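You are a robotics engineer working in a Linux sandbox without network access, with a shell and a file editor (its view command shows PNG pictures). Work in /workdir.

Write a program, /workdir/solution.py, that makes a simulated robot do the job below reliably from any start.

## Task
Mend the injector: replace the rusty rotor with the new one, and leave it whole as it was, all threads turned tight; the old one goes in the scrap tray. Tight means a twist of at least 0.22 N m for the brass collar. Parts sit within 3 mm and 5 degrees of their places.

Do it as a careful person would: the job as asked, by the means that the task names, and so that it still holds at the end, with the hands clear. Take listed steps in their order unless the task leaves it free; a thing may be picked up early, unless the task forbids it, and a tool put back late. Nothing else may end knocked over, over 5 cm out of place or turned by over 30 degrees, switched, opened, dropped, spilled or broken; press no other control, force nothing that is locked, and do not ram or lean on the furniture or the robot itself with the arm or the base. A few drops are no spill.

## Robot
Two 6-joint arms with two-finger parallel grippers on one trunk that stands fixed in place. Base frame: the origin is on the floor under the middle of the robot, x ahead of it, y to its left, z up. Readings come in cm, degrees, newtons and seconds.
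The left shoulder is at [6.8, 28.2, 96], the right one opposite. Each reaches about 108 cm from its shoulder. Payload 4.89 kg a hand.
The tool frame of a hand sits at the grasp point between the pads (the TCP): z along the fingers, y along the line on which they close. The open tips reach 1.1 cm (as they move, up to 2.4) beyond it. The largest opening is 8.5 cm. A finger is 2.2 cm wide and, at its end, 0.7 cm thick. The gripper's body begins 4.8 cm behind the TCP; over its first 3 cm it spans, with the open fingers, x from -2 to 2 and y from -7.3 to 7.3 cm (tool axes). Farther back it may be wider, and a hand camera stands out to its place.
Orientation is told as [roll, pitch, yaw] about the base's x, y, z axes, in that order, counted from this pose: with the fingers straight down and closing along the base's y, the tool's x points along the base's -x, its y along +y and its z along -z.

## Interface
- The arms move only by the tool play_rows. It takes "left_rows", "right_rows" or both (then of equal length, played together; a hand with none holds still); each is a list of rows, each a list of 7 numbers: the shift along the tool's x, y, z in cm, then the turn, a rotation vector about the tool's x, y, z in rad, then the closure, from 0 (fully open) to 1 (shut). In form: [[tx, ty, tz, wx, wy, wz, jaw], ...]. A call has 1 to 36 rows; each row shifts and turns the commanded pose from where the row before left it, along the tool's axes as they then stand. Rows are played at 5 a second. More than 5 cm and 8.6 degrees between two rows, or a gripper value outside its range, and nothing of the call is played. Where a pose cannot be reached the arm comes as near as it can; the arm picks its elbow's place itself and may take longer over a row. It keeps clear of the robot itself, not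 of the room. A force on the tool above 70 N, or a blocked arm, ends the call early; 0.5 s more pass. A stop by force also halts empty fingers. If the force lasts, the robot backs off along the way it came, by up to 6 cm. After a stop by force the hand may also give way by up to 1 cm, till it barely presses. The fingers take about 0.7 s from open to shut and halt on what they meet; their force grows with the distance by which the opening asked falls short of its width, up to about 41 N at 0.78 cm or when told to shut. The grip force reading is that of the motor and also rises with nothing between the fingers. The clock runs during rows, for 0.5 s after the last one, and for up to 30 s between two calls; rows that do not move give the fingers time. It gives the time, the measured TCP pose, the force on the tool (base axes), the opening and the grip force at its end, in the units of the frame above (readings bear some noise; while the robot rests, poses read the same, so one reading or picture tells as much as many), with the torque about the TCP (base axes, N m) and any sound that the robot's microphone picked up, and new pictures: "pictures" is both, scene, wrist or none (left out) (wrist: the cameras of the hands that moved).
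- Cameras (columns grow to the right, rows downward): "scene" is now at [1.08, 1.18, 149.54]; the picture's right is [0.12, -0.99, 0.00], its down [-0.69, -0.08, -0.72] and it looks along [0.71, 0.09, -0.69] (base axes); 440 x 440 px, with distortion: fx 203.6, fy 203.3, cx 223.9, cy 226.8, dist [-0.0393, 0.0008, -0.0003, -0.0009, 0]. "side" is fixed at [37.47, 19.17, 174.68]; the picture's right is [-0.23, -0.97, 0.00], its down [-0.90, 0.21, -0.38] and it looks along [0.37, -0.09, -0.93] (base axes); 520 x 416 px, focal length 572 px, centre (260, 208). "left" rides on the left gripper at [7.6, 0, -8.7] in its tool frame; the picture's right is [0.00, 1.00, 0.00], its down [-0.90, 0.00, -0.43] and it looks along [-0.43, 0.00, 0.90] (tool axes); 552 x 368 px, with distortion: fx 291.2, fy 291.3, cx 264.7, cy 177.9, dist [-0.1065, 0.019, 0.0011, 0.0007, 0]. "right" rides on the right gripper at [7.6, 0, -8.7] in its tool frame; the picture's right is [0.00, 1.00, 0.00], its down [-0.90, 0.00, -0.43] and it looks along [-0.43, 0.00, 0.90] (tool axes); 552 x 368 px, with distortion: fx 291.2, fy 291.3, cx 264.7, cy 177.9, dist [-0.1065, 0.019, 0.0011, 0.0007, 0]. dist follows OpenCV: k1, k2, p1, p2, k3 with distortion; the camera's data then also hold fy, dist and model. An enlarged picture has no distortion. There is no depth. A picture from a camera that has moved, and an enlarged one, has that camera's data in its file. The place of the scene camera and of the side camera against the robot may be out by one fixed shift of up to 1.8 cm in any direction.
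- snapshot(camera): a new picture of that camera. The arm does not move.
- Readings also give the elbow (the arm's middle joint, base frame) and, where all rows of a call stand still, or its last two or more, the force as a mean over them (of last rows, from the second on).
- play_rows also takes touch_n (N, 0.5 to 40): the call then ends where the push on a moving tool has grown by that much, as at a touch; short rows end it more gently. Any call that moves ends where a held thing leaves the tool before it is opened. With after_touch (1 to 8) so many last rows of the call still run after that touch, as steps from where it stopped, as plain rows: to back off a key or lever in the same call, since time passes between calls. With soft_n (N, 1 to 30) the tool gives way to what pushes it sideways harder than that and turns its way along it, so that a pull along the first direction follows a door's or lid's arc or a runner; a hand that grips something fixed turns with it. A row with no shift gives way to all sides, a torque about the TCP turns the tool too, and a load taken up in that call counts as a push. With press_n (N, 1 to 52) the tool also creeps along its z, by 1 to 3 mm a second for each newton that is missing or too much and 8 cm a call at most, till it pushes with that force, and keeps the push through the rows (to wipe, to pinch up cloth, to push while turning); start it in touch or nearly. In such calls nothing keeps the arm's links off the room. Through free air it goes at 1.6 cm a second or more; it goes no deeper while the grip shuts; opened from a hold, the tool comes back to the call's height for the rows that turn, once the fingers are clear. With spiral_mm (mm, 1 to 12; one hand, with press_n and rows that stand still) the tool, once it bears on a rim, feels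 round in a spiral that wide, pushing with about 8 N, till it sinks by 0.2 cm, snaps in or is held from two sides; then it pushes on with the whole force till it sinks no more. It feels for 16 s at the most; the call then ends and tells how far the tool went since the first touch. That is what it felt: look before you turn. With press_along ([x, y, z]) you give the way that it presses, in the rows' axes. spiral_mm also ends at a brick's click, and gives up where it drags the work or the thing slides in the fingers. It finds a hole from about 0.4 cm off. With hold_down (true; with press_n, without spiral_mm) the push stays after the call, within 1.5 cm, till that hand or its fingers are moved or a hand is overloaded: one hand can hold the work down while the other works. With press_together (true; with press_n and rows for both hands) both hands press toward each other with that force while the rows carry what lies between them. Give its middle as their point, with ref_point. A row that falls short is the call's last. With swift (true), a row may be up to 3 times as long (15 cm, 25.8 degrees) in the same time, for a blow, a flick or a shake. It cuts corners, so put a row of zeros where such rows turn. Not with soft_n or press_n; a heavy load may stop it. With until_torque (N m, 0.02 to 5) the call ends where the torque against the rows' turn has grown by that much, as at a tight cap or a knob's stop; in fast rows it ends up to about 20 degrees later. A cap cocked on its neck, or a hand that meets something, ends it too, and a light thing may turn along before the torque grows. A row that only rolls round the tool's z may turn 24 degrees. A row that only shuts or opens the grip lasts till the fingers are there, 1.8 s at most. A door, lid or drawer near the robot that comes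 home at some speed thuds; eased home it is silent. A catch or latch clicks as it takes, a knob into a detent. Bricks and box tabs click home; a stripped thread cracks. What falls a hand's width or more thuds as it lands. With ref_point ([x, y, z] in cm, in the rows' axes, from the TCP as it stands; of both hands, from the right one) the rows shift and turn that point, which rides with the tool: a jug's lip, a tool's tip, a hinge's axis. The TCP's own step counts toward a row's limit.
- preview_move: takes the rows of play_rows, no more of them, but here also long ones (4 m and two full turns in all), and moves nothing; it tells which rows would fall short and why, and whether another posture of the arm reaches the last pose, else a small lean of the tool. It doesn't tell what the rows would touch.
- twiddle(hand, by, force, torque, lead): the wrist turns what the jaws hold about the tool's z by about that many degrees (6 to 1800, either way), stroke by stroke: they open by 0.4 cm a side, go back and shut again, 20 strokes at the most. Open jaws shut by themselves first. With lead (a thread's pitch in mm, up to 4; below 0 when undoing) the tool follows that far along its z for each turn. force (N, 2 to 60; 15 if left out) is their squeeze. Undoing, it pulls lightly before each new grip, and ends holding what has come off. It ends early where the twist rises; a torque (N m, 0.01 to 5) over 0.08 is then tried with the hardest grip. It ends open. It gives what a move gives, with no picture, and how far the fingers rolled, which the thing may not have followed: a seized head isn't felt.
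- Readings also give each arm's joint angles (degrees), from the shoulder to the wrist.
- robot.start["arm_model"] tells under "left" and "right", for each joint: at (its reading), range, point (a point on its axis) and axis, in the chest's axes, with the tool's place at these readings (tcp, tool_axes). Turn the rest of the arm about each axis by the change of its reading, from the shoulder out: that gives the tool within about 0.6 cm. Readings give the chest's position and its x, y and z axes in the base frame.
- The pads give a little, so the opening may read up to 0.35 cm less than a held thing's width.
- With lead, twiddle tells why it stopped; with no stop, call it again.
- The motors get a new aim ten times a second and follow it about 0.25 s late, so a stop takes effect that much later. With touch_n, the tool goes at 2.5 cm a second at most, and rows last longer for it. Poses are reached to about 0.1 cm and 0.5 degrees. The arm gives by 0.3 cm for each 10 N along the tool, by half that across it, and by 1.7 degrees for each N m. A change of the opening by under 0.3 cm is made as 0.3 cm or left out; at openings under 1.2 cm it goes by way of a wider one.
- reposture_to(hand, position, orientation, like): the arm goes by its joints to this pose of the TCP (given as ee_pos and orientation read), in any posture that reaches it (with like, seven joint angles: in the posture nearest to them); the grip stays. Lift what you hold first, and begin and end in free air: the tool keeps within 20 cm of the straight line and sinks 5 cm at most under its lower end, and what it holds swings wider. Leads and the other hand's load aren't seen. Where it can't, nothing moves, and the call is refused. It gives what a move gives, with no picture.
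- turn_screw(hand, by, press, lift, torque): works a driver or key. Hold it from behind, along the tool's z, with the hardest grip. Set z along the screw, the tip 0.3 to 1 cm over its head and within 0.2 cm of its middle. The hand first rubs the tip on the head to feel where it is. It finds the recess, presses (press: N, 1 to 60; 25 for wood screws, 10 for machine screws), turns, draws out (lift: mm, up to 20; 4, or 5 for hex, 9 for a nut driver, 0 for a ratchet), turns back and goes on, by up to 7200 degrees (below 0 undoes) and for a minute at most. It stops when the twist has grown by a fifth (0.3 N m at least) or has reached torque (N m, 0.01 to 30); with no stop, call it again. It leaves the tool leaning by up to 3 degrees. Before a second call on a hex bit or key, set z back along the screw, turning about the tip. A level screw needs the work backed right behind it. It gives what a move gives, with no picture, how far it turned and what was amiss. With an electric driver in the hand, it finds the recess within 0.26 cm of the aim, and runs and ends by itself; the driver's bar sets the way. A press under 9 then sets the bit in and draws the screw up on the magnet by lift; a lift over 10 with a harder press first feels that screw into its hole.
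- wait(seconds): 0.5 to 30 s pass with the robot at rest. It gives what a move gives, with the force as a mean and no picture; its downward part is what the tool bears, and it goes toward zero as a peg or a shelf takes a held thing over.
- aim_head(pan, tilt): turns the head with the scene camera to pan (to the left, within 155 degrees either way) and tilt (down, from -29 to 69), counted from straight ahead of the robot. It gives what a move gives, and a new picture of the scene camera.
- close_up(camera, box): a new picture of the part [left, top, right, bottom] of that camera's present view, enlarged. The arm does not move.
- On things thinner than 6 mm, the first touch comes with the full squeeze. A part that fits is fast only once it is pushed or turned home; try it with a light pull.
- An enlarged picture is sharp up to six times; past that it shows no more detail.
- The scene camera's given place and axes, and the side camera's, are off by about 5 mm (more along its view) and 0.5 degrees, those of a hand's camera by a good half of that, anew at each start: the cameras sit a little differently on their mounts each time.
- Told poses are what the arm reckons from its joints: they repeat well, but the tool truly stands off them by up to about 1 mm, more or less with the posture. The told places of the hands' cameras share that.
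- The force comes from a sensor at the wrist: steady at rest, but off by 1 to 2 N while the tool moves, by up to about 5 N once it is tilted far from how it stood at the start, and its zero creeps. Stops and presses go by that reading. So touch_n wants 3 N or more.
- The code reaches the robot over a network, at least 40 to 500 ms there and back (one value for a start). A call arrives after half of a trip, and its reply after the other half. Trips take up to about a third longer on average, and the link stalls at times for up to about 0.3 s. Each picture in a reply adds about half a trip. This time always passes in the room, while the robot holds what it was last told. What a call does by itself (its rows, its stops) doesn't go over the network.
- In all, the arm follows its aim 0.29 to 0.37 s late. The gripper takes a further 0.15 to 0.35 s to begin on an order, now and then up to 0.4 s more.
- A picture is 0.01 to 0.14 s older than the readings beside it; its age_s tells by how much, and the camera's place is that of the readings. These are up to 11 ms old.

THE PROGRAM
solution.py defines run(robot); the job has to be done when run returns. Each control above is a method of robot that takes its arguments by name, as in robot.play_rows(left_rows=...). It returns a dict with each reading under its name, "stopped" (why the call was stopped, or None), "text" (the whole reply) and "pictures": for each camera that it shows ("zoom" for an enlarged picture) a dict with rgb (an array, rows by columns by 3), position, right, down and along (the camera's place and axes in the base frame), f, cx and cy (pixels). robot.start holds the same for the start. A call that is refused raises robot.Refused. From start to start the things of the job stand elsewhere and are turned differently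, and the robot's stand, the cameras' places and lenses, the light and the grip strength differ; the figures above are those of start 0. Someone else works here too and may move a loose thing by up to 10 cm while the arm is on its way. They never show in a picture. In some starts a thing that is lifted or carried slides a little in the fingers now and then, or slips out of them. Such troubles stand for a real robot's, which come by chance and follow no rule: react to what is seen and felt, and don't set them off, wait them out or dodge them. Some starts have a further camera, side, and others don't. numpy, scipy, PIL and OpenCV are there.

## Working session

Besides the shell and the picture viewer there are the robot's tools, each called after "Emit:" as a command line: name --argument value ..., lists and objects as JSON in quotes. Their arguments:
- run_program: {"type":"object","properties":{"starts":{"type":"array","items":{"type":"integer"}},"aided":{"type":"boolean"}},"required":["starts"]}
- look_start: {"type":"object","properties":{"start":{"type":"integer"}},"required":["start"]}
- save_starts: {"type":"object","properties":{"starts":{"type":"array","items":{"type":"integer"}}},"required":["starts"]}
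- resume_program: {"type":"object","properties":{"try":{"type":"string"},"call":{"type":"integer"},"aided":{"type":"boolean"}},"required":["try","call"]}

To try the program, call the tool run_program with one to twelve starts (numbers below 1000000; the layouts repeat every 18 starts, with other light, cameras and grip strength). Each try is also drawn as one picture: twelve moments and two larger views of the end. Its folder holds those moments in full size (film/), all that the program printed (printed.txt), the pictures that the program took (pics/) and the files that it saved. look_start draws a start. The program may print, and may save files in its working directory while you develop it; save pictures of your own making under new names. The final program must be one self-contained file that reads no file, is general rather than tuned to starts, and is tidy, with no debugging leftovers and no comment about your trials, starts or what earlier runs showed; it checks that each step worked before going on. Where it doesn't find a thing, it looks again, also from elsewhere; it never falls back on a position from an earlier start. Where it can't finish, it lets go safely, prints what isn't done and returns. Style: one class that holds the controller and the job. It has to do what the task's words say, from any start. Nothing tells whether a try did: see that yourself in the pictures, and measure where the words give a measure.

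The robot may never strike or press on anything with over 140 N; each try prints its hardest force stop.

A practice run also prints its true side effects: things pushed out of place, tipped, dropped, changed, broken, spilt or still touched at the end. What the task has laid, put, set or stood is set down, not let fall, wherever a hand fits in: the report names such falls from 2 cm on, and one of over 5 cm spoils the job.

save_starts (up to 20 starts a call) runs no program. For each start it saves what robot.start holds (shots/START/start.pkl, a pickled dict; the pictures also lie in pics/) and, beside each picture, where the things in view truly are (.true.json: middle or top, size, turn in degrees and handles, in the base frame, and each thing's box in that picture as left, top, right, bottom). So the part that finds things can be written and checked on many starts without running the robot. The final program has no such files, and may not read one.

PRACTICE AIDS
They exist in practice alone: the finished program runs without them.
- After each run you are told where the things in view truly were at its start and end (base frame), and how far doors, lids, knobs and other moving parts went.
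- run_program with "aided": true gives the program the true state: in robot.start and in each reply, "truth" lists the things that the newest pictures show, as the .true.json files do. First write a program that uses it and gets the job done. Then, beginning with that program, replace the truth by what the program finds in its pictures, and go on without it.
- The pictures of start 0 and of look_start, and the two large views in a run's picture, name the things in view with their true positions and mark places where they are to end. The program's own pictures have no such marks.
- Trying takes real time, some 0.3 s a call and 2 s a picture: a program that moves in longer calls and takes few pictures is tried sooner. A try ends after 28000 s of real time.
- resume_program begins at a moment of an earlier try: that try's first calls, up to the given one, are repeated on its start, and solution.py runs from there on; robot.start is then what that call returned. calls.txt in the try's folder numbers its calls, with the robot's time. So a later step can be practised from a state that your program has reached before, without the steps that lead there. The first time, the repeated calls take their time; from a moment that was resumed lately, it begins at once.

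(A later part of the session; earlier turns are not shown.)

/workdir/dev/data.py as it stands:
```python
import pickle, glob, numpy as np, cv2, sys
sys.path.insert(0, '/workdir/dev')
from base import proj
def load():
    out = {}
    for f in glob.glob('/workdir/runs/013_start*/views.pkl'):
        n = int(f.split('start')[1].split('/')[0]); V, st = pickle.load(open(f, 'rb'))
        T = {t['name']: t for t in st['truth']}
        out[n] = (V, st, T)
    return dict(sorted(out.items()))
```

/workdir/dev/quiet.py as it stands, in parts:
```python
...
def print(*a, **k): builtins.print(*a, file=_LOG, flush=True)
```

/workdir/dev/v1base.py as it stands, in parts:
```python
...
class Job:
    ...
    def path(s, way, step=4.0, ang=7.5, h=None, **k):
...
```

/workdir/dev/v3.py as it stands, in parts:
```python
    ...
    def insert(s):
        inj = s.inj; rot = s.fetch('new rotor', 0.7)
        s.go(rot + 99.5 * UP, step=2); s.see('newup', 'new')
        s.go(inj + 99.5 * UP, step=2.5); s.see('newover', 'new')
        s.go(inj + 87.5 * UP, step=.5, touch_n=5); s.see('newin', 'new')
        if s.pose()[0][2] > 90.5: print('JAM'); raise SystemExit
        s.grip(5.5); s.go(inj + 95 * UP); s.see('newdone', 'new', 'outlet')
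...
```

View /tmp/m.png

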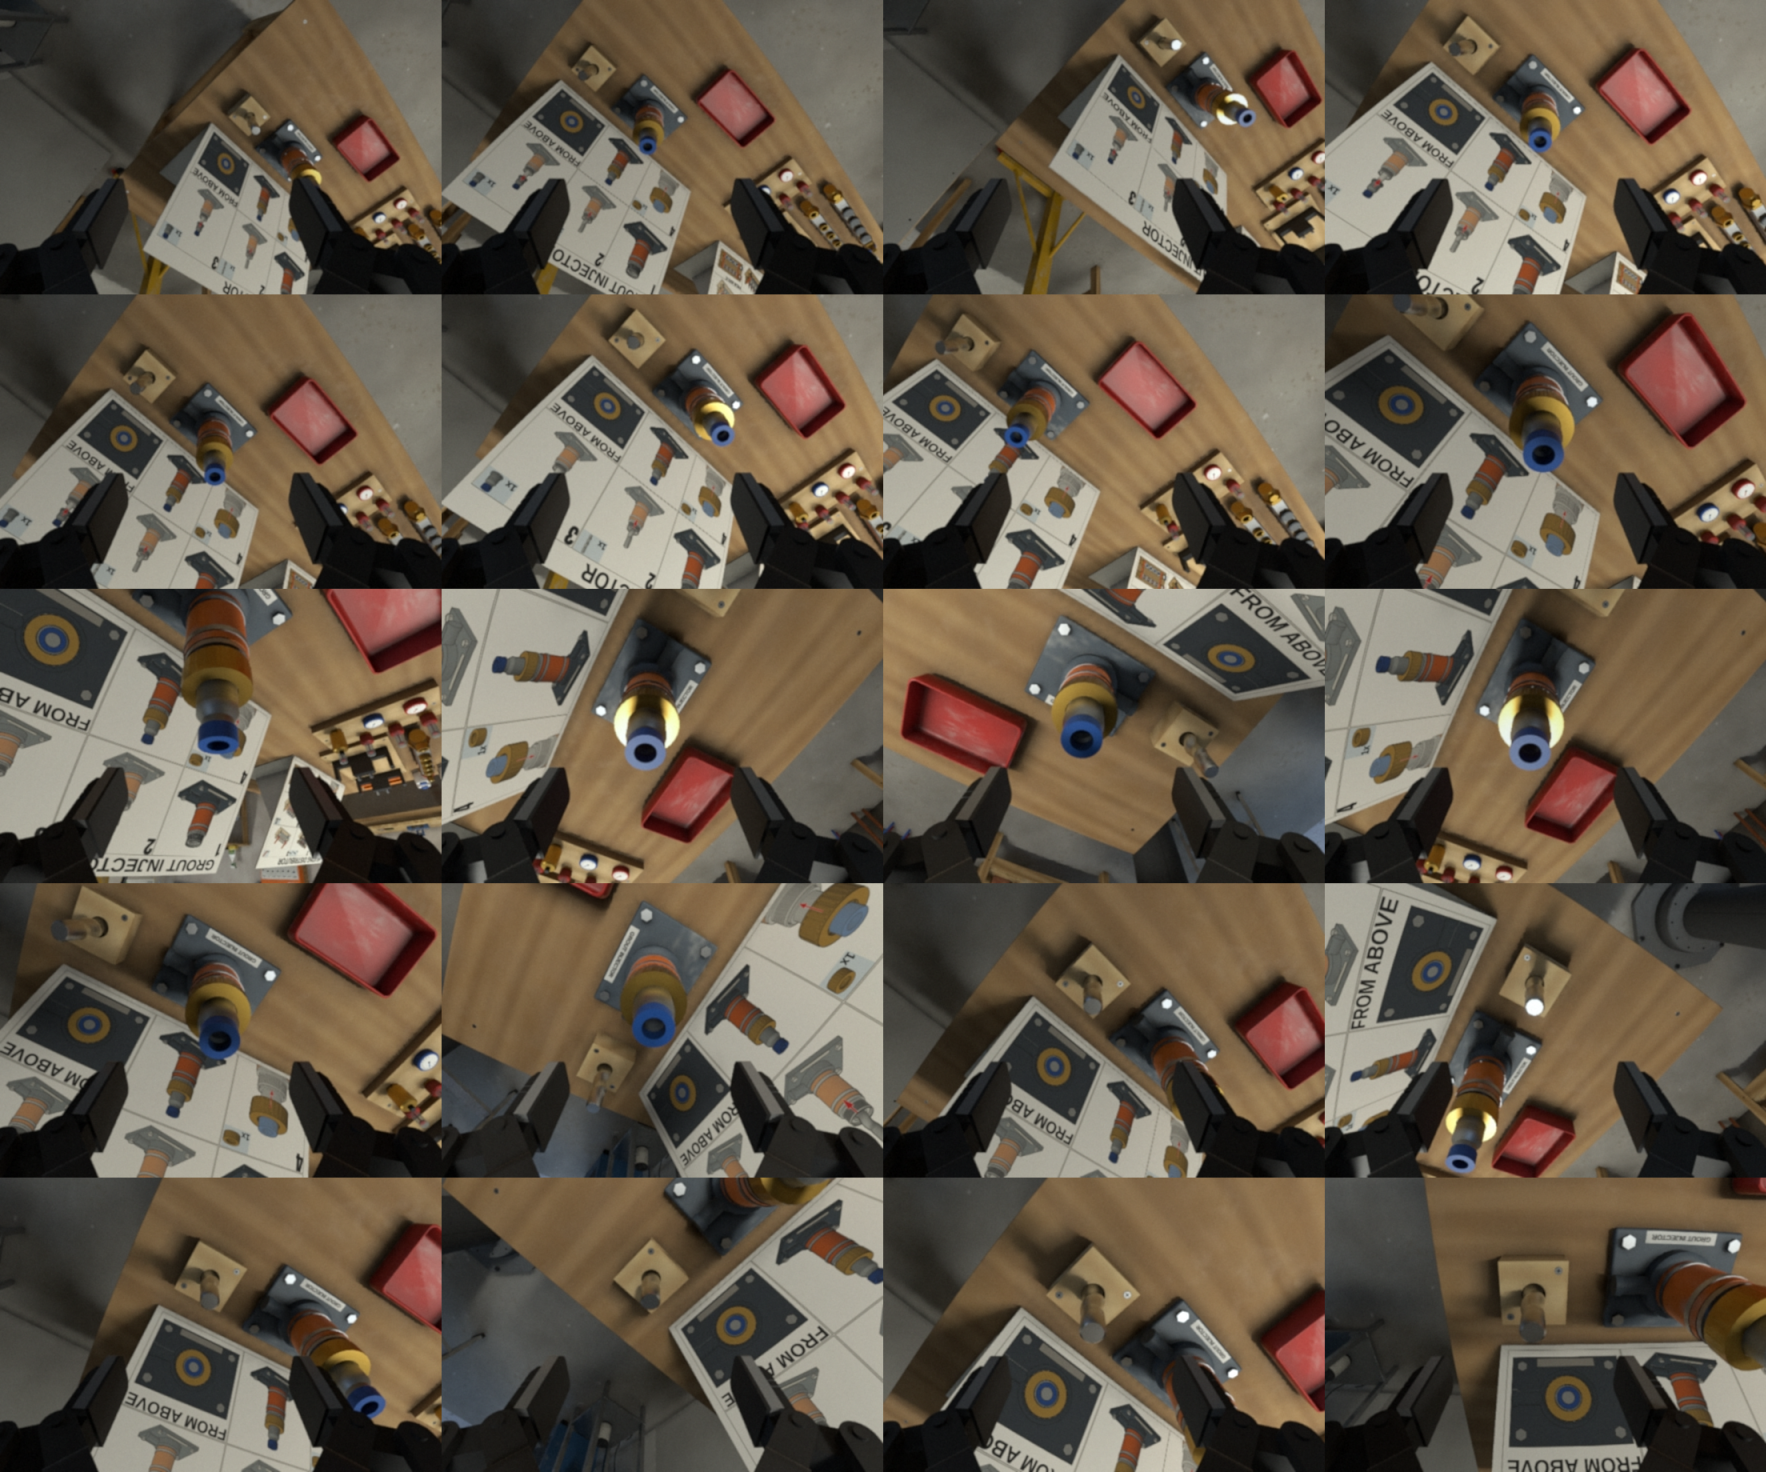

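```bash
cd /workdir && cat > dev/p1.py <<'E'
import itertools, numpy as np, cv2
from scipy.optimize import least_squares
UP = np.array([0, 0, 1.0])
class P:
    def __init__(self): self.mount = np.zeros(6)
    def view(self, pic):
        rgb = cv2.GaussianBlur(pic['rgb'].astype(np.float32) / 255, (0, 0), 0.7)
        return dict(rgb=rgb, position=np.array(pic['position'], float),
                    axes=np.array([pic['right'], pic['down'], pic['along']], float).T,
                    lens=np.array([[pic['f'], 0, pic['cx']], [0, pic.get('fy', pic['f']), pic['cy']], [0, 0, 1]]),
                    dist=np.array(pic.get('dist', [0] * 5), float))
    def camera(self, view):
        axes = view['axes'] @ cv2.Rodrigues(self.mount[3:])[0]
        return view['position'] + view['axes'] @ self.mount[:3], axes
    def project(self, view, points):
        eye, axes = self.camera(view)
        local = (np.asarray(points, float) - eye) @ axes
        x, y = np.moveaxis(np.clip(local[..., :2] / np.maximum(local[..., 2:], 1e-3), -3, 3), -1, 0)
        k1, k2, p1, p2, k3 = view['dist']
        r2 = x * x + y * y
        gain = 1 + r2 * (k1 + r2 * (k2 + r2 * k3))
        flat = np.stack([x * gain + 2 * p1 * x * y + p2 * (r2 + 2 * x * x), y * gain + 2 * p2 * x * y + p1 * (r2 + 2 * y * y)], -1)
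        return flat * view['lens'].diagonal()[:2] + view['lens'][:2, 2]
    def rays(self, view, pixels):
        flat = cv2.undistortPoints(np.reshape(pixels, (-1, 1, 2)).astype(float), view['lens'], view['dist'])[:, 0]
        rays = np.c_[flat, np.ones(len(flat))] @ self.camera(view)[1].T
        return rays / np.linalg.norm(rays, axis=1, keepdims=True)
    def sample(self, view, points):
        px = self.project(view, points).astype(np.float32)
        rgb = cv2.remap(view['rgb'], px, None, cv2.INTER_LINEAR, borderMode=cv2.BORDER_REPLICATE)
        h, w = view['rgb'].shape[:2]
        return rgb, (px[..., 0] > 0) & (px[..., 0] < w - 1) & (px[..., 1] > 0) & (px[..., 1] < h - 1)
    @staticmethod
    def grid(centre, half, cell):
        steps = np.arange(-round(half / cell), round(half / cell) + 1) * cell
        x, y = np.meshgrid(steps, steps)
        return centre + np.stack([x, y, 0 * x], -1)
    COL = dict(blue=(205, 240, 0.28), brass=(34, 62, 0.3), orange=(8, 25, 0.35), red=(-18, 13, 0.25))
    def coloured(self, rgb, name):
        lo, hi, sat = self.COL[name]
        h, s, v = cv2.split(cv2.cvtColor(rgb, cv2.COLOR_RGB2HSV))
        return ((h - lo) % 360 < hi - lo) & (s > sat) & (v > 0.14)
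    def circles(self, view, grid, radii):
        """how well each grid point does as the centre of level circles"""
        cell = grid[0, 1, 0] - grid[0, 0, 0]
        rgb, seen = self.sample(view, grid)
        pixel = np.linalg.norm(grid.mean((0, 1)) - view['position']) / view['lens'][0, 0] / cell
        img = cv2.GaussianBlur(np.sqrt(rgb), (0, 0), max(0.6, 0.5 * pixel))
        gx, gy = (cv2.Sobel(img, -1, *d) * pixel / 8 for d in ((1, 0), (0, 1)))
        power = (gx * gx + gy * gy).sum(2)
        size = 2 * int(np.ceil(2 * pixel)) + 1
        scale = seen / (cv2.dilate(power, np.ones((size, size))) + self.EPS ** 2)
        n = int(max(radii) / cell) + 2
        x, y = np.meshgrid(*[np.arange(-n, n + 1.0)] * 2)
        band = sum(np.maximum(0, 1 - abs(np.hypot(x, y) - r / cell)) for r in radii)
        band /= band.sum(); angle = 2 * np.arctan2(y, x)
        return (cv2.filter2D((gx * gx - gy * gy).sum(2) * scale, -1, band * np.cos(angle), borderType=cv2.BORDER_CONSTANT)
                + cv2.filter2D(2 * (gx * gy).sum(2) * scale, -1, band * np.sin(angle), borderType=cv2.BORDER_CONSTANT))
    EPS = 0.015
    def spot(self, view, guess, radii, within):
        grid = self.grid(guess, within + max(radii) + 0.2, 0.025)
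        score = self.circles(view, grid, radii)
        score[np.linalg.norm(grid - guess, axis=2) > within] = -1
        best = np.unravel_index(score.argmax(), score.shape)
        return grid[best], score[best]
    def tips(self, view):
        mask = cv2.morphologyEx(self.coloured(view['rgb'], 'blue').astype(np.uint8), cv2.MORPH_OPEN, np.ones((2, 2)))
        out = []
        for c in cv2.findContours(mask, cv2.RETR_EXTERNAL, cv2.CHAIN_APPROX_NONE)[0]:
            centre, sides, _ = cv2.minAreaRect(c)
            if min(sides) > 8 and max(sides) < 1.8 * min(sides):
                a, b = self.rays(view, [centre, np.add(centre, [min(sides) + 1, 0])])
                out.append((a, np.linalg.norm(a - b)))
        return out
    def likeness(self, view, top):
        eye = view['position']
        facing = np.arctan2(*(eye - top)[1::-1]) + np.linspace(-0.9, 0.9, 9)
        rim = np.stack([np.cos(facing), np.sin(facing), 0 * facing], -1)
        brass = self.sample(view, top + np.array([r * rim - d * UP for r, d in ((2.3, 4.6), (2.75, 5.2), (2.75, 6))]))[0]
        orange = self.sample(view, top + np.array([2.6 * rim - d * UP for d in np.arange(8.5, 15)]))[0]
        return self.coloured(brass, 'brass').mean(), self.coloured(orange, 'orange').mean()
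    def find_tip(self, views):
        out = []
        tips = [self.tips(v) for v in views]
        for i, j in itertools.combinations(range(len(views)), 2):
            eyes = [views[i]['position'], views[j]['position']]
            for (a, wa), (b, wb) in itertools.product(tips[i], tips[j]):
                if a @ b > 0.99: continue
                reach = np.linalg.lstsq(np.c_[a, -b], eyes[1] - eyes[0], rcond=None)[0]
                p, q = eyes[0] + reach[0] * a, eyes[1] + reach[1] * b
                widths = reach * [wa, wb]
                if np.linalg.norm(p - q) < 1.5 and widths.min() > 1.5 and widths.max() < 4.5:
                    out.append(((p + q) / 2 + 0.5 * UP, np.linalg.norm(p - q), widths, self.likeness(views[i], p + .5 * UP), self.likeness(views[j], q + .5 * UP), i, j))
        return out
E
python3 - <<'E'
import sys; sys.path.insert(0,'dev')
from data import *; from p1 import *
np.set_printoptions(precision=2,suppress=True,linewidth=200)
D=load()
for n,(V,st,T) in D.items():
    p=P(); top=np.array(T['brass collar']['centre']); top[2]=91.4
    views=[p.view(st['pictures']['right'])]+[p.view(v[1]) for v in V[:3]]
    print(n,[len(p.tips(v)) for v in views])
    for c in p.find_tip(views): print('   ',c[0]-top,round(c[1],2),c[2],np.array(c[3]),np.array(c[4]),c[5:])
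E
```

```text
0 [0, 0, 1, 1]
1 [0, 1, 2, 1]
    [0.52 0.11 0.25] 0.02 [2.68 2.85] [0.93 0.86] [0.59 0.79] (1, 2)
    [0.5  0.04 0.18] 0.2 [2.69 2.41] [0.93 0.87] [0.74 0.97] (1, 3)
    [0.59 0.05 0.  ] 0.13 [2.87 2.42] [0.63 0.86] [0.78 0.97] (2, 3)
2 [1, 1, 2, 2]
    [ 0.38 -0.25 -0.18] 0.21 [2.22 2.74] [0.37 0.97] [0.56 1.  ] (0, 1)
    [ 0.46 -0.19 -0.26] 0.21 [2.22 2.67] [0.37 0.94] [0.37 1.  ] (0, 2)
    [ 0.48 -0.14 -0.37] 0.1 [2.23 2.59] [0.37 0.94] [0.85 0.9 ] (0, 3)
    [ 0.6  -0.28 -0.28] 0.02 [2.75 2.68] [0.56 1.  ] [0.37 1.  ] (1, 2)
    [ 0.31 -0.19  0.07] 0.07 [2.73 2.56] [0.52 0.98] [0.74 0.92] (1, 3)
    [ 0.46 -0.16 -0.14] 0.08 [2.67 2.57] [0.37 0.98] [0.81 0.9 ] (2, 3)
3 [1, 1, 1, 1]
    [-0.39 -0.01  0.52] 0.06 [2.22 2.3 ] [0.26 0.86] [0.33 0.94] (0, 1)
    [ 0.14  0.4  -0.2 ] 0.42 [2.26 1.87] [0.26 0.86] [0.15 0.81] (0, 2)
    [-0.15  0.03  0.31] 0.16 [2.23 2.44] [0.26 0.86] [0.56 0.95] (0, 3)
    [ 0.45  0.21 -0.59] 0.48 [2.37 1.9 ] [0.41 0.95] [0.19 0.86] (1, 2)
    [-0.06  0.    0.22] 0.05 [2.32 2.45] [0.33 0.95] [0.56 0.95] (1, 3)
    [ 0.42  0.27 -0.82] 0.14 [1.9  2.52] [0.19 0.86] [0.56 0.94] (2, 3)
4 [0, 1, 1, 1]
    [ 0.27  0.24 -0.67] 0.57 [2.53 1.64] [0.33 0.97] [0.15 0.81] (1, 2)
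    [ 0.39  0.13 -0.4 ] 0.02 [2.52 2.45] [0.33 0.97] [0.63 0.97] (1, 3)
    [ 0.48  0.26 -1.03] 0.47 [1.66 2.49] [0.15 0.81] [0.7  0.92] (2, 3)
5 [1, 1, 1, 1]
    [ 0.88 -0.13  0.21] 0.01 [2.39 2.63] [0.7  0.98] [0.89 0.87] (0, 1)
    [ 0.76 -0.15  0.27] 0.16 [2.38 2.87] [0.67 0.98] [0.52 0.84] (0, 2)
    [ 0.72 -0.21  0.47] 0.11 [2.37 2.27] [0.63 0.98] [0.85 0.97] (0, 3)
    [ 0.74 -0.13  0.3 ] 0.15 [2.62 2.86] [0.89 0.89] [0.52 0.84] (1, 2)
    [ 0.7  -0.2   0.55] 0.03 [2.6  2.27] [0.89 0.89] [0.85 0.97] (1, 3)
    [ 0.7  -0.09  0.29] 0.04 [2.86 2.29] [0.52 0.84] [0.89 0.97] (2, 3)
6 [1, 1, 1, 0]
    [-0.14 -0.18  0.32] 0.04 [2.44 2.85] [0.56 0.9 ] [0.56 0.83] (0, 2)
    [-0.1  -0.21  0.24] 0.08 [2.42 2.86] [0.63 0.94] [0.56 0.84] (1, 2)
7 [1, 2, 2, 1]
    [  9.6  -24.48 -11.28] 0.13 [2.01 1.91] [0. 0.] [0. 0.] (0, 2)
    [  9.47 -24.42 -11.07] 0.12 [2.   2.05] [0. 0.] [0. 0.] (0, 3)
    [  9.61 -24.5  -11.35] 0.06 [2.14 1.91] [0. 0.] [0. 0.] (1, 2)
    [ 0.18 -0.05 -0.42] 0.04 [2.57 2.78] [0.59 0.98] [0.52 0.95] (1, 2)
    [  9.48 -24.41 -11.12] 0.09 [2.13 2.05] [0. 0.] [0. 0.] (1, 3)
    [  9.53 -24.39 -11.22] 0.03 [1.9  2.05] [0. 0.] [0. 0.] (2, 3)
9 [1, 1, 1, 1]
    [-0.34  0.1   0.35] 0.03 [2.47 2.62] [0.48 0.94] [0.48 0.95] (0, 1)
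    [-0.29  0.17  0.21] 0.11 [2.48 2.6 ] [0.48 0.94] [0.37 0.92] (0, 2)
    [-0.13  0.19  0.13] 0.01 [2.49 2.57] [0.52 0.95] [0.67 0.83] (0, 3)
    [-0.25  0.14  0.19] 0.14 [2.63 2.6 ] [0.48 0.95] [0.37 0.94] (1, 2)
    [-0.2   0.14  0.25] 0.04 [2.63 2.56] [0.48 0.95] [0.67 0.87] (1, 3)
    [-0.21  0.16  0.14] 0.15 [2.6  2.57] [0.37 0.94] [0.67 0.83] (2, 3)
10 [0, 1, 1, 1]
    [0.45 0.11 0.16] 0.03 [2.41 2.81] [0.33 1.  ] [0.33 1.  ] (1, 2)
    [0.32 0.1  0.28] 0.02 [2.4  2.38] [0.33 1.  ] [0.56 0.94] (1, 3)
    [0.4  0.12 0.19] 0.08 [2.8  2.39] [0.33 1.  ] [0.56 0.95] (2, 3)
```

```bash
cd /workdir && python3 - <<'E'
import sys; sys.path.insert(0,'dev')
from data import *; from p1 import *
np.set_printoptions(precision=2,suppress=True,linewidth=200)
D=load()
tiles=[]
for n in (0,5,4,10):
    V,st,T=D[n]; p=P(); top=np.array(T['brass collar']['centre']); top[2]=91.4
    row=[];row2=[]
    for k in (0,1,2,3,7,8,9,10,13):
        v=p.view(V[k][1]); g=p.grid(top,2.2,0.025); rgb,_=p.sample(v,g)
        m=p.coloured(rgb,'blue'); im=(np.clip(rgb,0,1)**.7*255).astype(np.uint8)[:,:,::-1].copy()
        cs=cv2.findContours(m.astype(np.uint8),cv2.RETR_LIST,cv2.CHAIN_APPROX_NONE)[0]; cv2.drawContours(im,cs,-1,(0,255,0),1)
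        row.append(im)
    tiles.append(np.hstack(row))
cv2.imwrite('/tmp/m.png',np.vstack(tiles))
# radii
for n in (0,5,4):
    V,st,T=D[n]; p=P(); top=np.array(T['brass collar']['centre']); top[2]=91.4
    for k in (7,9,10,13):
        v=p.view(V[k][1]); print(n,k,np.array([p.spot(v,top,[r],1.0)[1] for r in np.arange(.55,1.5,.05)]))
E
```

```text
0 7 [0.31 0.36 0.47 0.74 0.87 0.57 0.36 0.3  0.31 0.35 0.41 0.38 0.33 0.37 0.43 0.47 0.64 0.72 0.47]
0 9 [0.36 0.41 0.53 0.88 0.87 0.52 0.36 0.29 0.27 0.32 0.42 0.43 0.34 0.3  0.33 0.38 0.46 0.7  0.7 ]
0 10 [0.34 0.36 0.4  0.58 0.8  0.56 0.35 0.28 0.31 0.39 0.45 0.37 0.31 0.34 0.4  0.49 0.72 0.71 0.49]
0 13 [0.51 0.37 0.39 0.47 0.8  0.69 0.38 0.28 0.33 0.34 0.41 0.44 0.37 0.4  0.46 0.47 0.55 0.69 0.61]
5 7 [0.33 0.35 0.41 0.58 0.87 0.71 0.4  0.32 0.28 0.32 0.38 0.43 0.37 0.33 0.39 0.44 0.49 0.75 0.77]
5 9 [0.36 0.37 0.45 0.73 0.91 0.64 0.39 0.31 0.26 0.28 0.35 0.42 0.37 0.29 0.31 0.34 0.39 0.51 0.75]
5 10 [0.33 0.34 0.36 0.46 0.71 0.73 0.43 0.3  0.29 0.33 0.42 0.42 0.32 0.34 0.36 0.41 0.54 0.77 0.63]
5 13 [0.43 0.34 0.36 0.42 0.7  0.81 0.5  0.34 0.29 0.31 0.4  0.43 0.42 0.37 0.4  0.44 0.51 0.64 0.69]
4 7 [0.32 0.35 0.39 0.55 0.85 0.53 0.34 0.26 0.27 0.33 0.4  0.36 0.3  0.34 0.42 0.44 0.71 0.65 0.42]
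4 9 [0.4  0.37 0.42 0.7  0.88 0.48 0.33 0.27 0.26 0.31 0.4  0.39 0.31 0.3  0.35 0.4  0.55 0.73 0.48]
4 10 [0.31 0.31 0.34 0.5  0.79 0.55 0.32 0.26 0.29 0.34 0.41 0.33 0.35 0.36 0.39 0.5  0.75 0.6  0.4 ]
4 13 [0.36 0.36 0.38 0.46 0.82 0.68 0.37 0.29 0.31 0.34 0.42 0.43 0.37 0.39 0.42 0.5  0.63 0.69 0.5 ]
```

View /tmp/m.png

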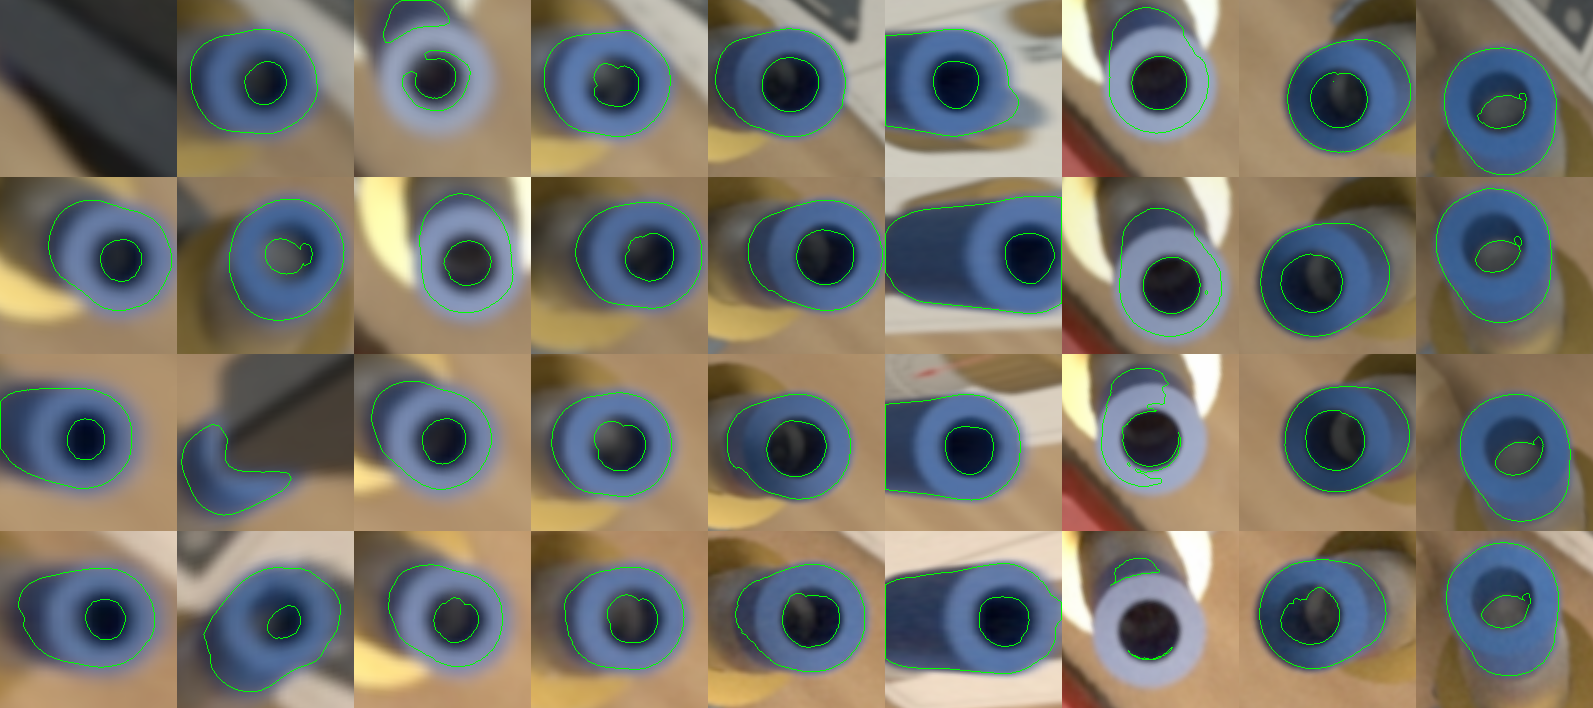

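```bash
cd /workdir && cat >> dev/p1.py <<'E'
    def calibrate(self, views, top):
        for within in (1.2, 0.5):
            marks = [self.spot(v, top, (0.75, 1.4), within) for v in views]
            used = [(v, self.project(v, p)) for v, (p, s) in zip(views, marks) if s > 0.4]
            def misfit(x):
                self.mount = x[3:]
                off = [(self.project(v, x[:3]) - px) * np.linalg.norm(top - v['position']) / v['lens'][0, 0] / 0.04 for v, px in used]
                return np.concatenate([*off, x[3:6] / 0.3, x[6:] / 0.005])
            fit = least_squares(misfit, np.r_[top, self.mount], loss='soft_l1', f_scale=2)
            top, self.mount = fit.x[:3], fit.x[3:]
        return top, fit.fun[:-6] * .04, [s for _, s in marks]
E
python3 - <<'E'
import sys,time; sys.path.insert(0,'dev')
from data import *; from p1 import *
np.set_printoptions(precision=2,suppress=True,linewidth=220)
D=load()
for ks in ((3,4,5,6,7,8,9,10,12,13),(4,5,6,7,9,10,13),(4,7,8,9,10,13)):
  print(ks)
  for n,(V,st,T) in D.items():
    p=P(); top=np.array(T['brass collar']['centre']); top[2]=91.4
    t=time.time(); r,res,sc=p.calibrate([p.view(V[k][1]) for k in ks],top+[.3,-.2,.4])
    print(n,r-top,p.mount[:3],np.degrees(p.mount[3:]),'rms',round(res.std(),3),'max',round(abs(res).max(),2),'minscore',round(min(sc),2),round(time.time()-t,2))
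E
```

```text
(3, 4, 5, 6, 7, 8, 9, 10, 12, 13)
0 [ 0.06  0.1  -0.12] [0.21 0.13 0.15] [0.03 0.07 0.11] rms 0.019 max 0.05 minscore 0.58 0.37
1 [ 0.23 -0.18  0.1 ] [-0.11 -0.06 -0.12] [ 0.14 -0.03 -0.08] rms 0.01 max 0.03 minscore 0.69 0.34
2 [ 0.01 -0.05  0.01] [ 0.15 -0.33 -0.38] [-0.27  0.1  -0.05] rms 0.011 max 0.02 minscore 0.58 0.38
3 [ 0.1  -0.   -0.05] [ 0.09  0.1  -0.  ] [-0.14 -0.02 -0.14] rms 0.013 max 0.03 minscore 0.67 0.36
4 [ 0.13  0.04 -0.02] [-0.13  0.07 -0.07] [-0.1   0.2  -0.18] rms 0.012 max 0.02 minscore 0.7 0.36
5 [ 0.13 -0.    0.03] [ 0.26 -0.43  0.15] [ 0.15 -0.02 -0.14] rms 0.01 max 0.02 minscore 0.64 0.35
6 [-0.03  0.02 -0.02] [0.03 0.04 0.37] [-0.06  0.41  0.01] rms 0.014 max 0.03 minscore 0.71 0.38
7 [ 0.19 -0.12  0.1 ] [ 0.08  0.09 -0.18] [-0.39 -0.03 -0.28] rms 0.011 max 0.03 minscore 0.7 0.37
9 [-0.01  0.15 -0.01] [0.02 0.04 0.45] [-0.25  0.21 -0.16] rms 0.01 max 0.02 minscore 0.6 0.4
10 [-0.03 -0.11  0.01] [-0.09 -0.35  0.02] [-0.1   0.   -0.09] rms 0.011 max 0.02 minscore 0.62 0.41
(4, 5, 6, 7, 9, 10, 13)
0 [ 0.06  0.11 -0.03] [0.17 0.16 0.07] [0.03 0.18 0.09] rms 0.011 max 0.02 minscore 0.57 0.25
1 [ 0.24 -0.18  0.01] [-0.09 -0.09 -0.05] [ 0.15 -0.06 -0.07] rms 0.008 max 0.02 minscore 0.71 0.25
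2 [ 0.02 -0.05 -0.22] [ 0.14 -0.43 -0.17] [-0.27  0.11 -0.06] rms 0.011 max 0.03 minscore 0.69 0.26
3 [ 0.1  -0.01 -0.1 ] [0.09 0.09 0.04] [-0.12 -0.02 -0.18] rms 0.014 max 0.02 minscore 0.67 0.25
4 [ 0.13  0.04 -0.11] [-0.12  0.03  0.01] [-0.08  0.15 -0.2 ] rms 0.012 max 0.02 minscore 0.7 0.26
5 [0.14 0.   0.36] [ 0.25 -0.3  -0.13] [ 0.1  -0.02 -0.12] rms 0.01 max 0.02 minscore 0.66 0.26
6 [-0.03  0.01  0.35] [0.07 0.19 0.08] [-0.09  0.33  0.01] rms 0.013 max 0.03 minscore 0.72 0.25
7 [ 0.19 -0.12 -0.11] [ 0.07 -0.01 -0.  ] [-0.42 -0.01 -0.26] rms 0.01 max 0.02 minscore 0.71 0.24
9 [-0.01  0.15  0.4 ] [0.03 0.21 0.1 ] [-0.23  0.19 -0.12] rms 0.008 max 0.02 minscore 0.6 0.25
10 [-0.03 -0.11  0.18] [-0.08 -0.26 -0.11] [-0.06 -0.04 -0.05] rms 0.011 max 0.02 minscore 0.69 0.24
(4, 7, 8, 9, 10, 13)
0 [ 0.07  0.11 -0.15] [0.19 0.11 0.02] [ 0.06  0.13 -0.02] rms 0.013 max 0.03 minscore 0.65 0.21
1 [ 0.23 -0.18  0.12] [-0.11 -0.05  0.02] [ 0.08 -0.01 -0.01] rms 0.012 max 0.03 minscore 0.68 0.2
2 [ 0.   -0.04  0.04] [ 0.14 -0.31 -0.11] [-0.32  0.11 -0.02] rms 0.011 max 0.03 minscore 0.64 0.21
3 [ 0.1  -0.01 -0.05] [ 0.09  0.11 -0.05] [-0.12 -0.01  0.01] rms 0.011 max 0.02 minscore 0.67 0.2
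4 [ 0.14  0.04 -0.02] [-0.14  0.07 -0.04] [-0.09  0.22 -0.06] rms 0.012 max 0.02 minscore 0.72 0.22
5 [ 0.14 -0.    0.  ] [ 0.26 -0.45  0.06] [ 0.16 -0.01  0.02] rms 0.01 max 0.02 minscore 0.64 0.21
6 [-0.01  0.02 -0.07] [0.05 0.02 0.04] [ 0.06  0.35 -0.09] rms 0.011 max 0.02 minscore 0.63 0.21
7 [ 0.18 -0.13 -0.  ] [ 0.07  0.06 -0.11] [-0.35  0.03 -0.01] rms 0.012 max 0.03 minscore 0.48 0.22
9 [-0.04  0.15 -0.15] [ 0.06 -0.05 -0.06] [-0.09  0.13 -0.03] rms 0.021 max 0.06 minscore 0.44 0.2
10 [-0.03 -0.12  0.  ] [-0.1  -0.35 -0.03] [-0.07  0.01 -0.01] rms 0.013 max 0.02 minscore 0.63 0.21
```

```bash
cd /workdir && python3 - <<'E'
import sys,time; sys.path.insert(0,'dev')
from data import *; from p1 import *
np.set_printoptions(precision=2,suppress=True,linewidth=220)
D=load(); tiles=[]
for n,(V,st,T) in D.items():
    p=P(); top=np.array(T['brass collar']['centre']); top[2]=91.4
    W=[p.view(v[1]) for v in V]
    r,res,sc=p.calibrate([W[k] for k in (3,4,5,6,7,8,9,10,13)],top+[.3,-.2,.4])
    rot=np.array(T['new rotor']['centre']); rot[2]=85.2; rot+=r-top
    t=time.time()
    g=p.grid(r-6.2*UP,28,0.1)
    ks=(3,4,5,6)
    S=np.array([p.circles(W[k],g,[.9]) for k in ks])
    H=np.array([p.circles(W[k],g-7.2*UP,[1.2]) for k in ks])
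    s=S.mean(0); d=np.linalg.norm(g-rot,axis=2); near=d<1
    b=np.unravel_index(np.where(near,s,-1).argmax(),s.shape); f=np.unravel_index(np.where(near,-1,s).argmax(),s.shape)
    print(n,'true',round(s[b],2),S[:,b[0],b[1]],g[b]-rot,'false',round(s[f],2),g[f]-r,'hole',H[:,b[0],b[1]],round(time.time()-t,1))
    print('    close',[ (np.round(q[0]-rot,2)[:2],round(float(q[1]),2)) for q in [p.spot(W[k],rot,[.9],.6) for k in range(14,20)]])
    row=[]
    for k in (3,4,5,6,14,15,16,17,18,19):
        rgb,_=p.sample(W[k],p.grid(rot,2,.025)); row.append((np.clip(rgb,0,1)**.7*255).astype(np.uint8)[:,:,::-1])
    tiles.append(np.hstack(row))
    if n==0:
        print([[round(float(p.spot(W[k],rot,[q],.6)[1]),2) for q in (.75,.8,.85,.9,.95,1)] for k in (14,15,18)])
        cv2.imwrite('/tmp/m2.png',np.hstack([(np.clip(p.sample(W[k],p.grid(rot-7.2*UP,5,.025))[0],0,1)*255).astype(np.uint8)[:,:,::-1] for k in (14,15,17,18)]))
cv2.imwrite('/tmp/m.png',np.vstack(tiles[:6]))
E
```

```text
0 true 0.31 [0.27 0.32 0.37 0.26] [-0.1  0.   0. ] false 0.39 [17.  -2.7 -6.2] hole [0.29 0.23 0.3  0.36] 0.7
    close [(array([-0.23, -0.1 ]), 0.33), (array([-0.12, -0.03]), 0.42), (array([-0.25, -0.03]), 0.37), (array([-0.1 , -0.28]), 0.3), (array([ 0.05, -0.22]), 0.31), (array([-0.1 , -0.28]), 0.25)]
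[[0.37, 0.31, 0.32, 0.33, 0.31, 0.3], [0.7, 0.86, 0.65, 0.42, 0.34, 0.36], [0.39, 0.41, 0.38, 0.31, 0.26, 0.19]]
1 true 0.3 [0.19 0.34 0.44 0.23] [-0.1  0.1  0. ] false 0.33 [25.  -3.1 -6.2] hole [0.29 0.26 0.2  0.33] 0.8
    close [(array([ 0.03, -0.12]), 0.33), (array([-0.15,  0.12]), 0.36), (array([-0.12,  0.05]), 0.36), (array([-0.12,  0.2 ]), 0.29), (array([-0.2 ,  0.05]), 0.29), (array([-0.22,  0.18]), 0.32)]
2 true 0.31 [0.3  0.32 0.35 0.26] [0.  0.1 0. ] false 0.41 [17.7 -7.8 -6.2] hole [0.34 0.34 0.24 0.33] 0.7
    close [(array([ 0.12, -0.12]), 0.34), (array([0.03, 0.18]), 0.34), (array([-0.08,  0.07]), 0.4), (array([0.03, 0.2 ]), 0.29), (array([-0.1 ,  0.02]), 0.32), (array([-0.05,  0.18]), 0.37)]
3 true 0.31 [0.23 0.45 0.27 0.29] [-0.1  0.2  0. ] false 0.34 [ 21.6 -10.7  -6.2] hole [0.28 0.21 0.21 0.35] 0.7
    close [(array([-0.2 ,  0.05]), 0.36), (array([-0.12,  0.1 ]), 0.44), (array([-0.15,  0.1 ]), 0.4), (array([-0.12,  0.2 ]), 0.27), (array([-0.17,  0.02]), 0.37), (array([-0.17,  0.18]), 0.39)]
4 true 0.27 [0.23 0.4  0.27 0.19] [-0.1  0.2  0. ] false 0.28 [ 11.2 -26.2  -6.2] hole [0.25 0.22 0.24 0.39] 0.8
    close [(array([-0.2 ,  0.02]), 0.33), (array([-0.17,  0.12]), 0.4), (array([-0.2,  0.1]), 0.42), (array([-0.17, -0.1 ]), 0.28), (array([-0.2 ,  0.05]), 0.39), (array([-0.15,  0.15]), 0.41)]
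5 true 0.31 [0.27 0.34 0.4  0.22] [-0.1  0.1  0. ] false 0.48 [ 13.9 -13.1  -6.2] hole [0.23 0.28 0.21 0.41] 0.7
    close [(array([ 0.05, -0.23]), 0.33), (array([-0.17,  0.02]), 0.44), (array([-0.2,  0. ]), 0.46), (array([-0.12,  0.1 ]), 0.29), (array([-0.2 , -0.02]), 0.3), (array([-0.17,  0.07]), 0.37)]
6 true 0.32 [0.19 0.41 0.41 0.26] [0.  0.1 0. ] false 0.45 [21.5 -6.  -6.2] hole [0.29 0.23 0.3  0.37] 0.7
    close [(array([-0.12,  0.03]), 0.39), (array([-0.05,  0.1 ]), 0.4), (array([-0.1,  0.1]), 0.44), (array([-0.02,  0.15]), 0.29), (array([-0.12,  0.03]), 0.35), (array([-0.05,  0.18]), 0.41)]
7 true 0.32 [0.22 0.35 0.33 0.39] [-0.1  0.2  0. ] false 0.39 [ 18.7 -14.3  -6.2] hole [0.25 0.25 0.19 0.4 ] 0.7
    close [(array([-0.27,  0.05]), 0.38), (array([-0.23,  0.12]), 0.34), (array([-0.17,  0.1 ]), 0.35), (array([-0.1 ,  0.15]), 0.31), (array([-0.23,  0.07]), 0.33), (array([-0.2 ,  0.18]), 0.31)]
9 true 0.3 [0.22 0.36 0.34 0.31] [-0.1  0.1  0. ] false 0.5 [ 12.3 -10.4  -6.2] hole [0.33 0.26 0.33 0.43] 0.7
    close [(array([-0.25,  0.02]), 0.34), (array([-0.15,  0.1 ]), 0.35), (array([-0.15,  0.1 ]), 0.37), (array([-0.1 ,  0.18]), 0.26), (array([-0.2 ,  0.02]), 0.29), (array([-0.15,  0.15]), 0.36)]
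10 true 0.32 [0.21 0.36 0.41 0.31] [0.  0.1 0. ] false 0.34 [23.1 -5.2 -6.2] hole [0.28 0.28 0.25 0.33] 0.7
    close [(array([ 0.1 , -0.15]), 0.31), (array([-0.05,  0.12]), 0.39), (array([-0.03,  0.02]), 0.38), (array([0.  , 0.12]), 0.2), (array([-0.08,  0.02]), 0.33), (array([-0.03,  0.15]), 0.28)]
```

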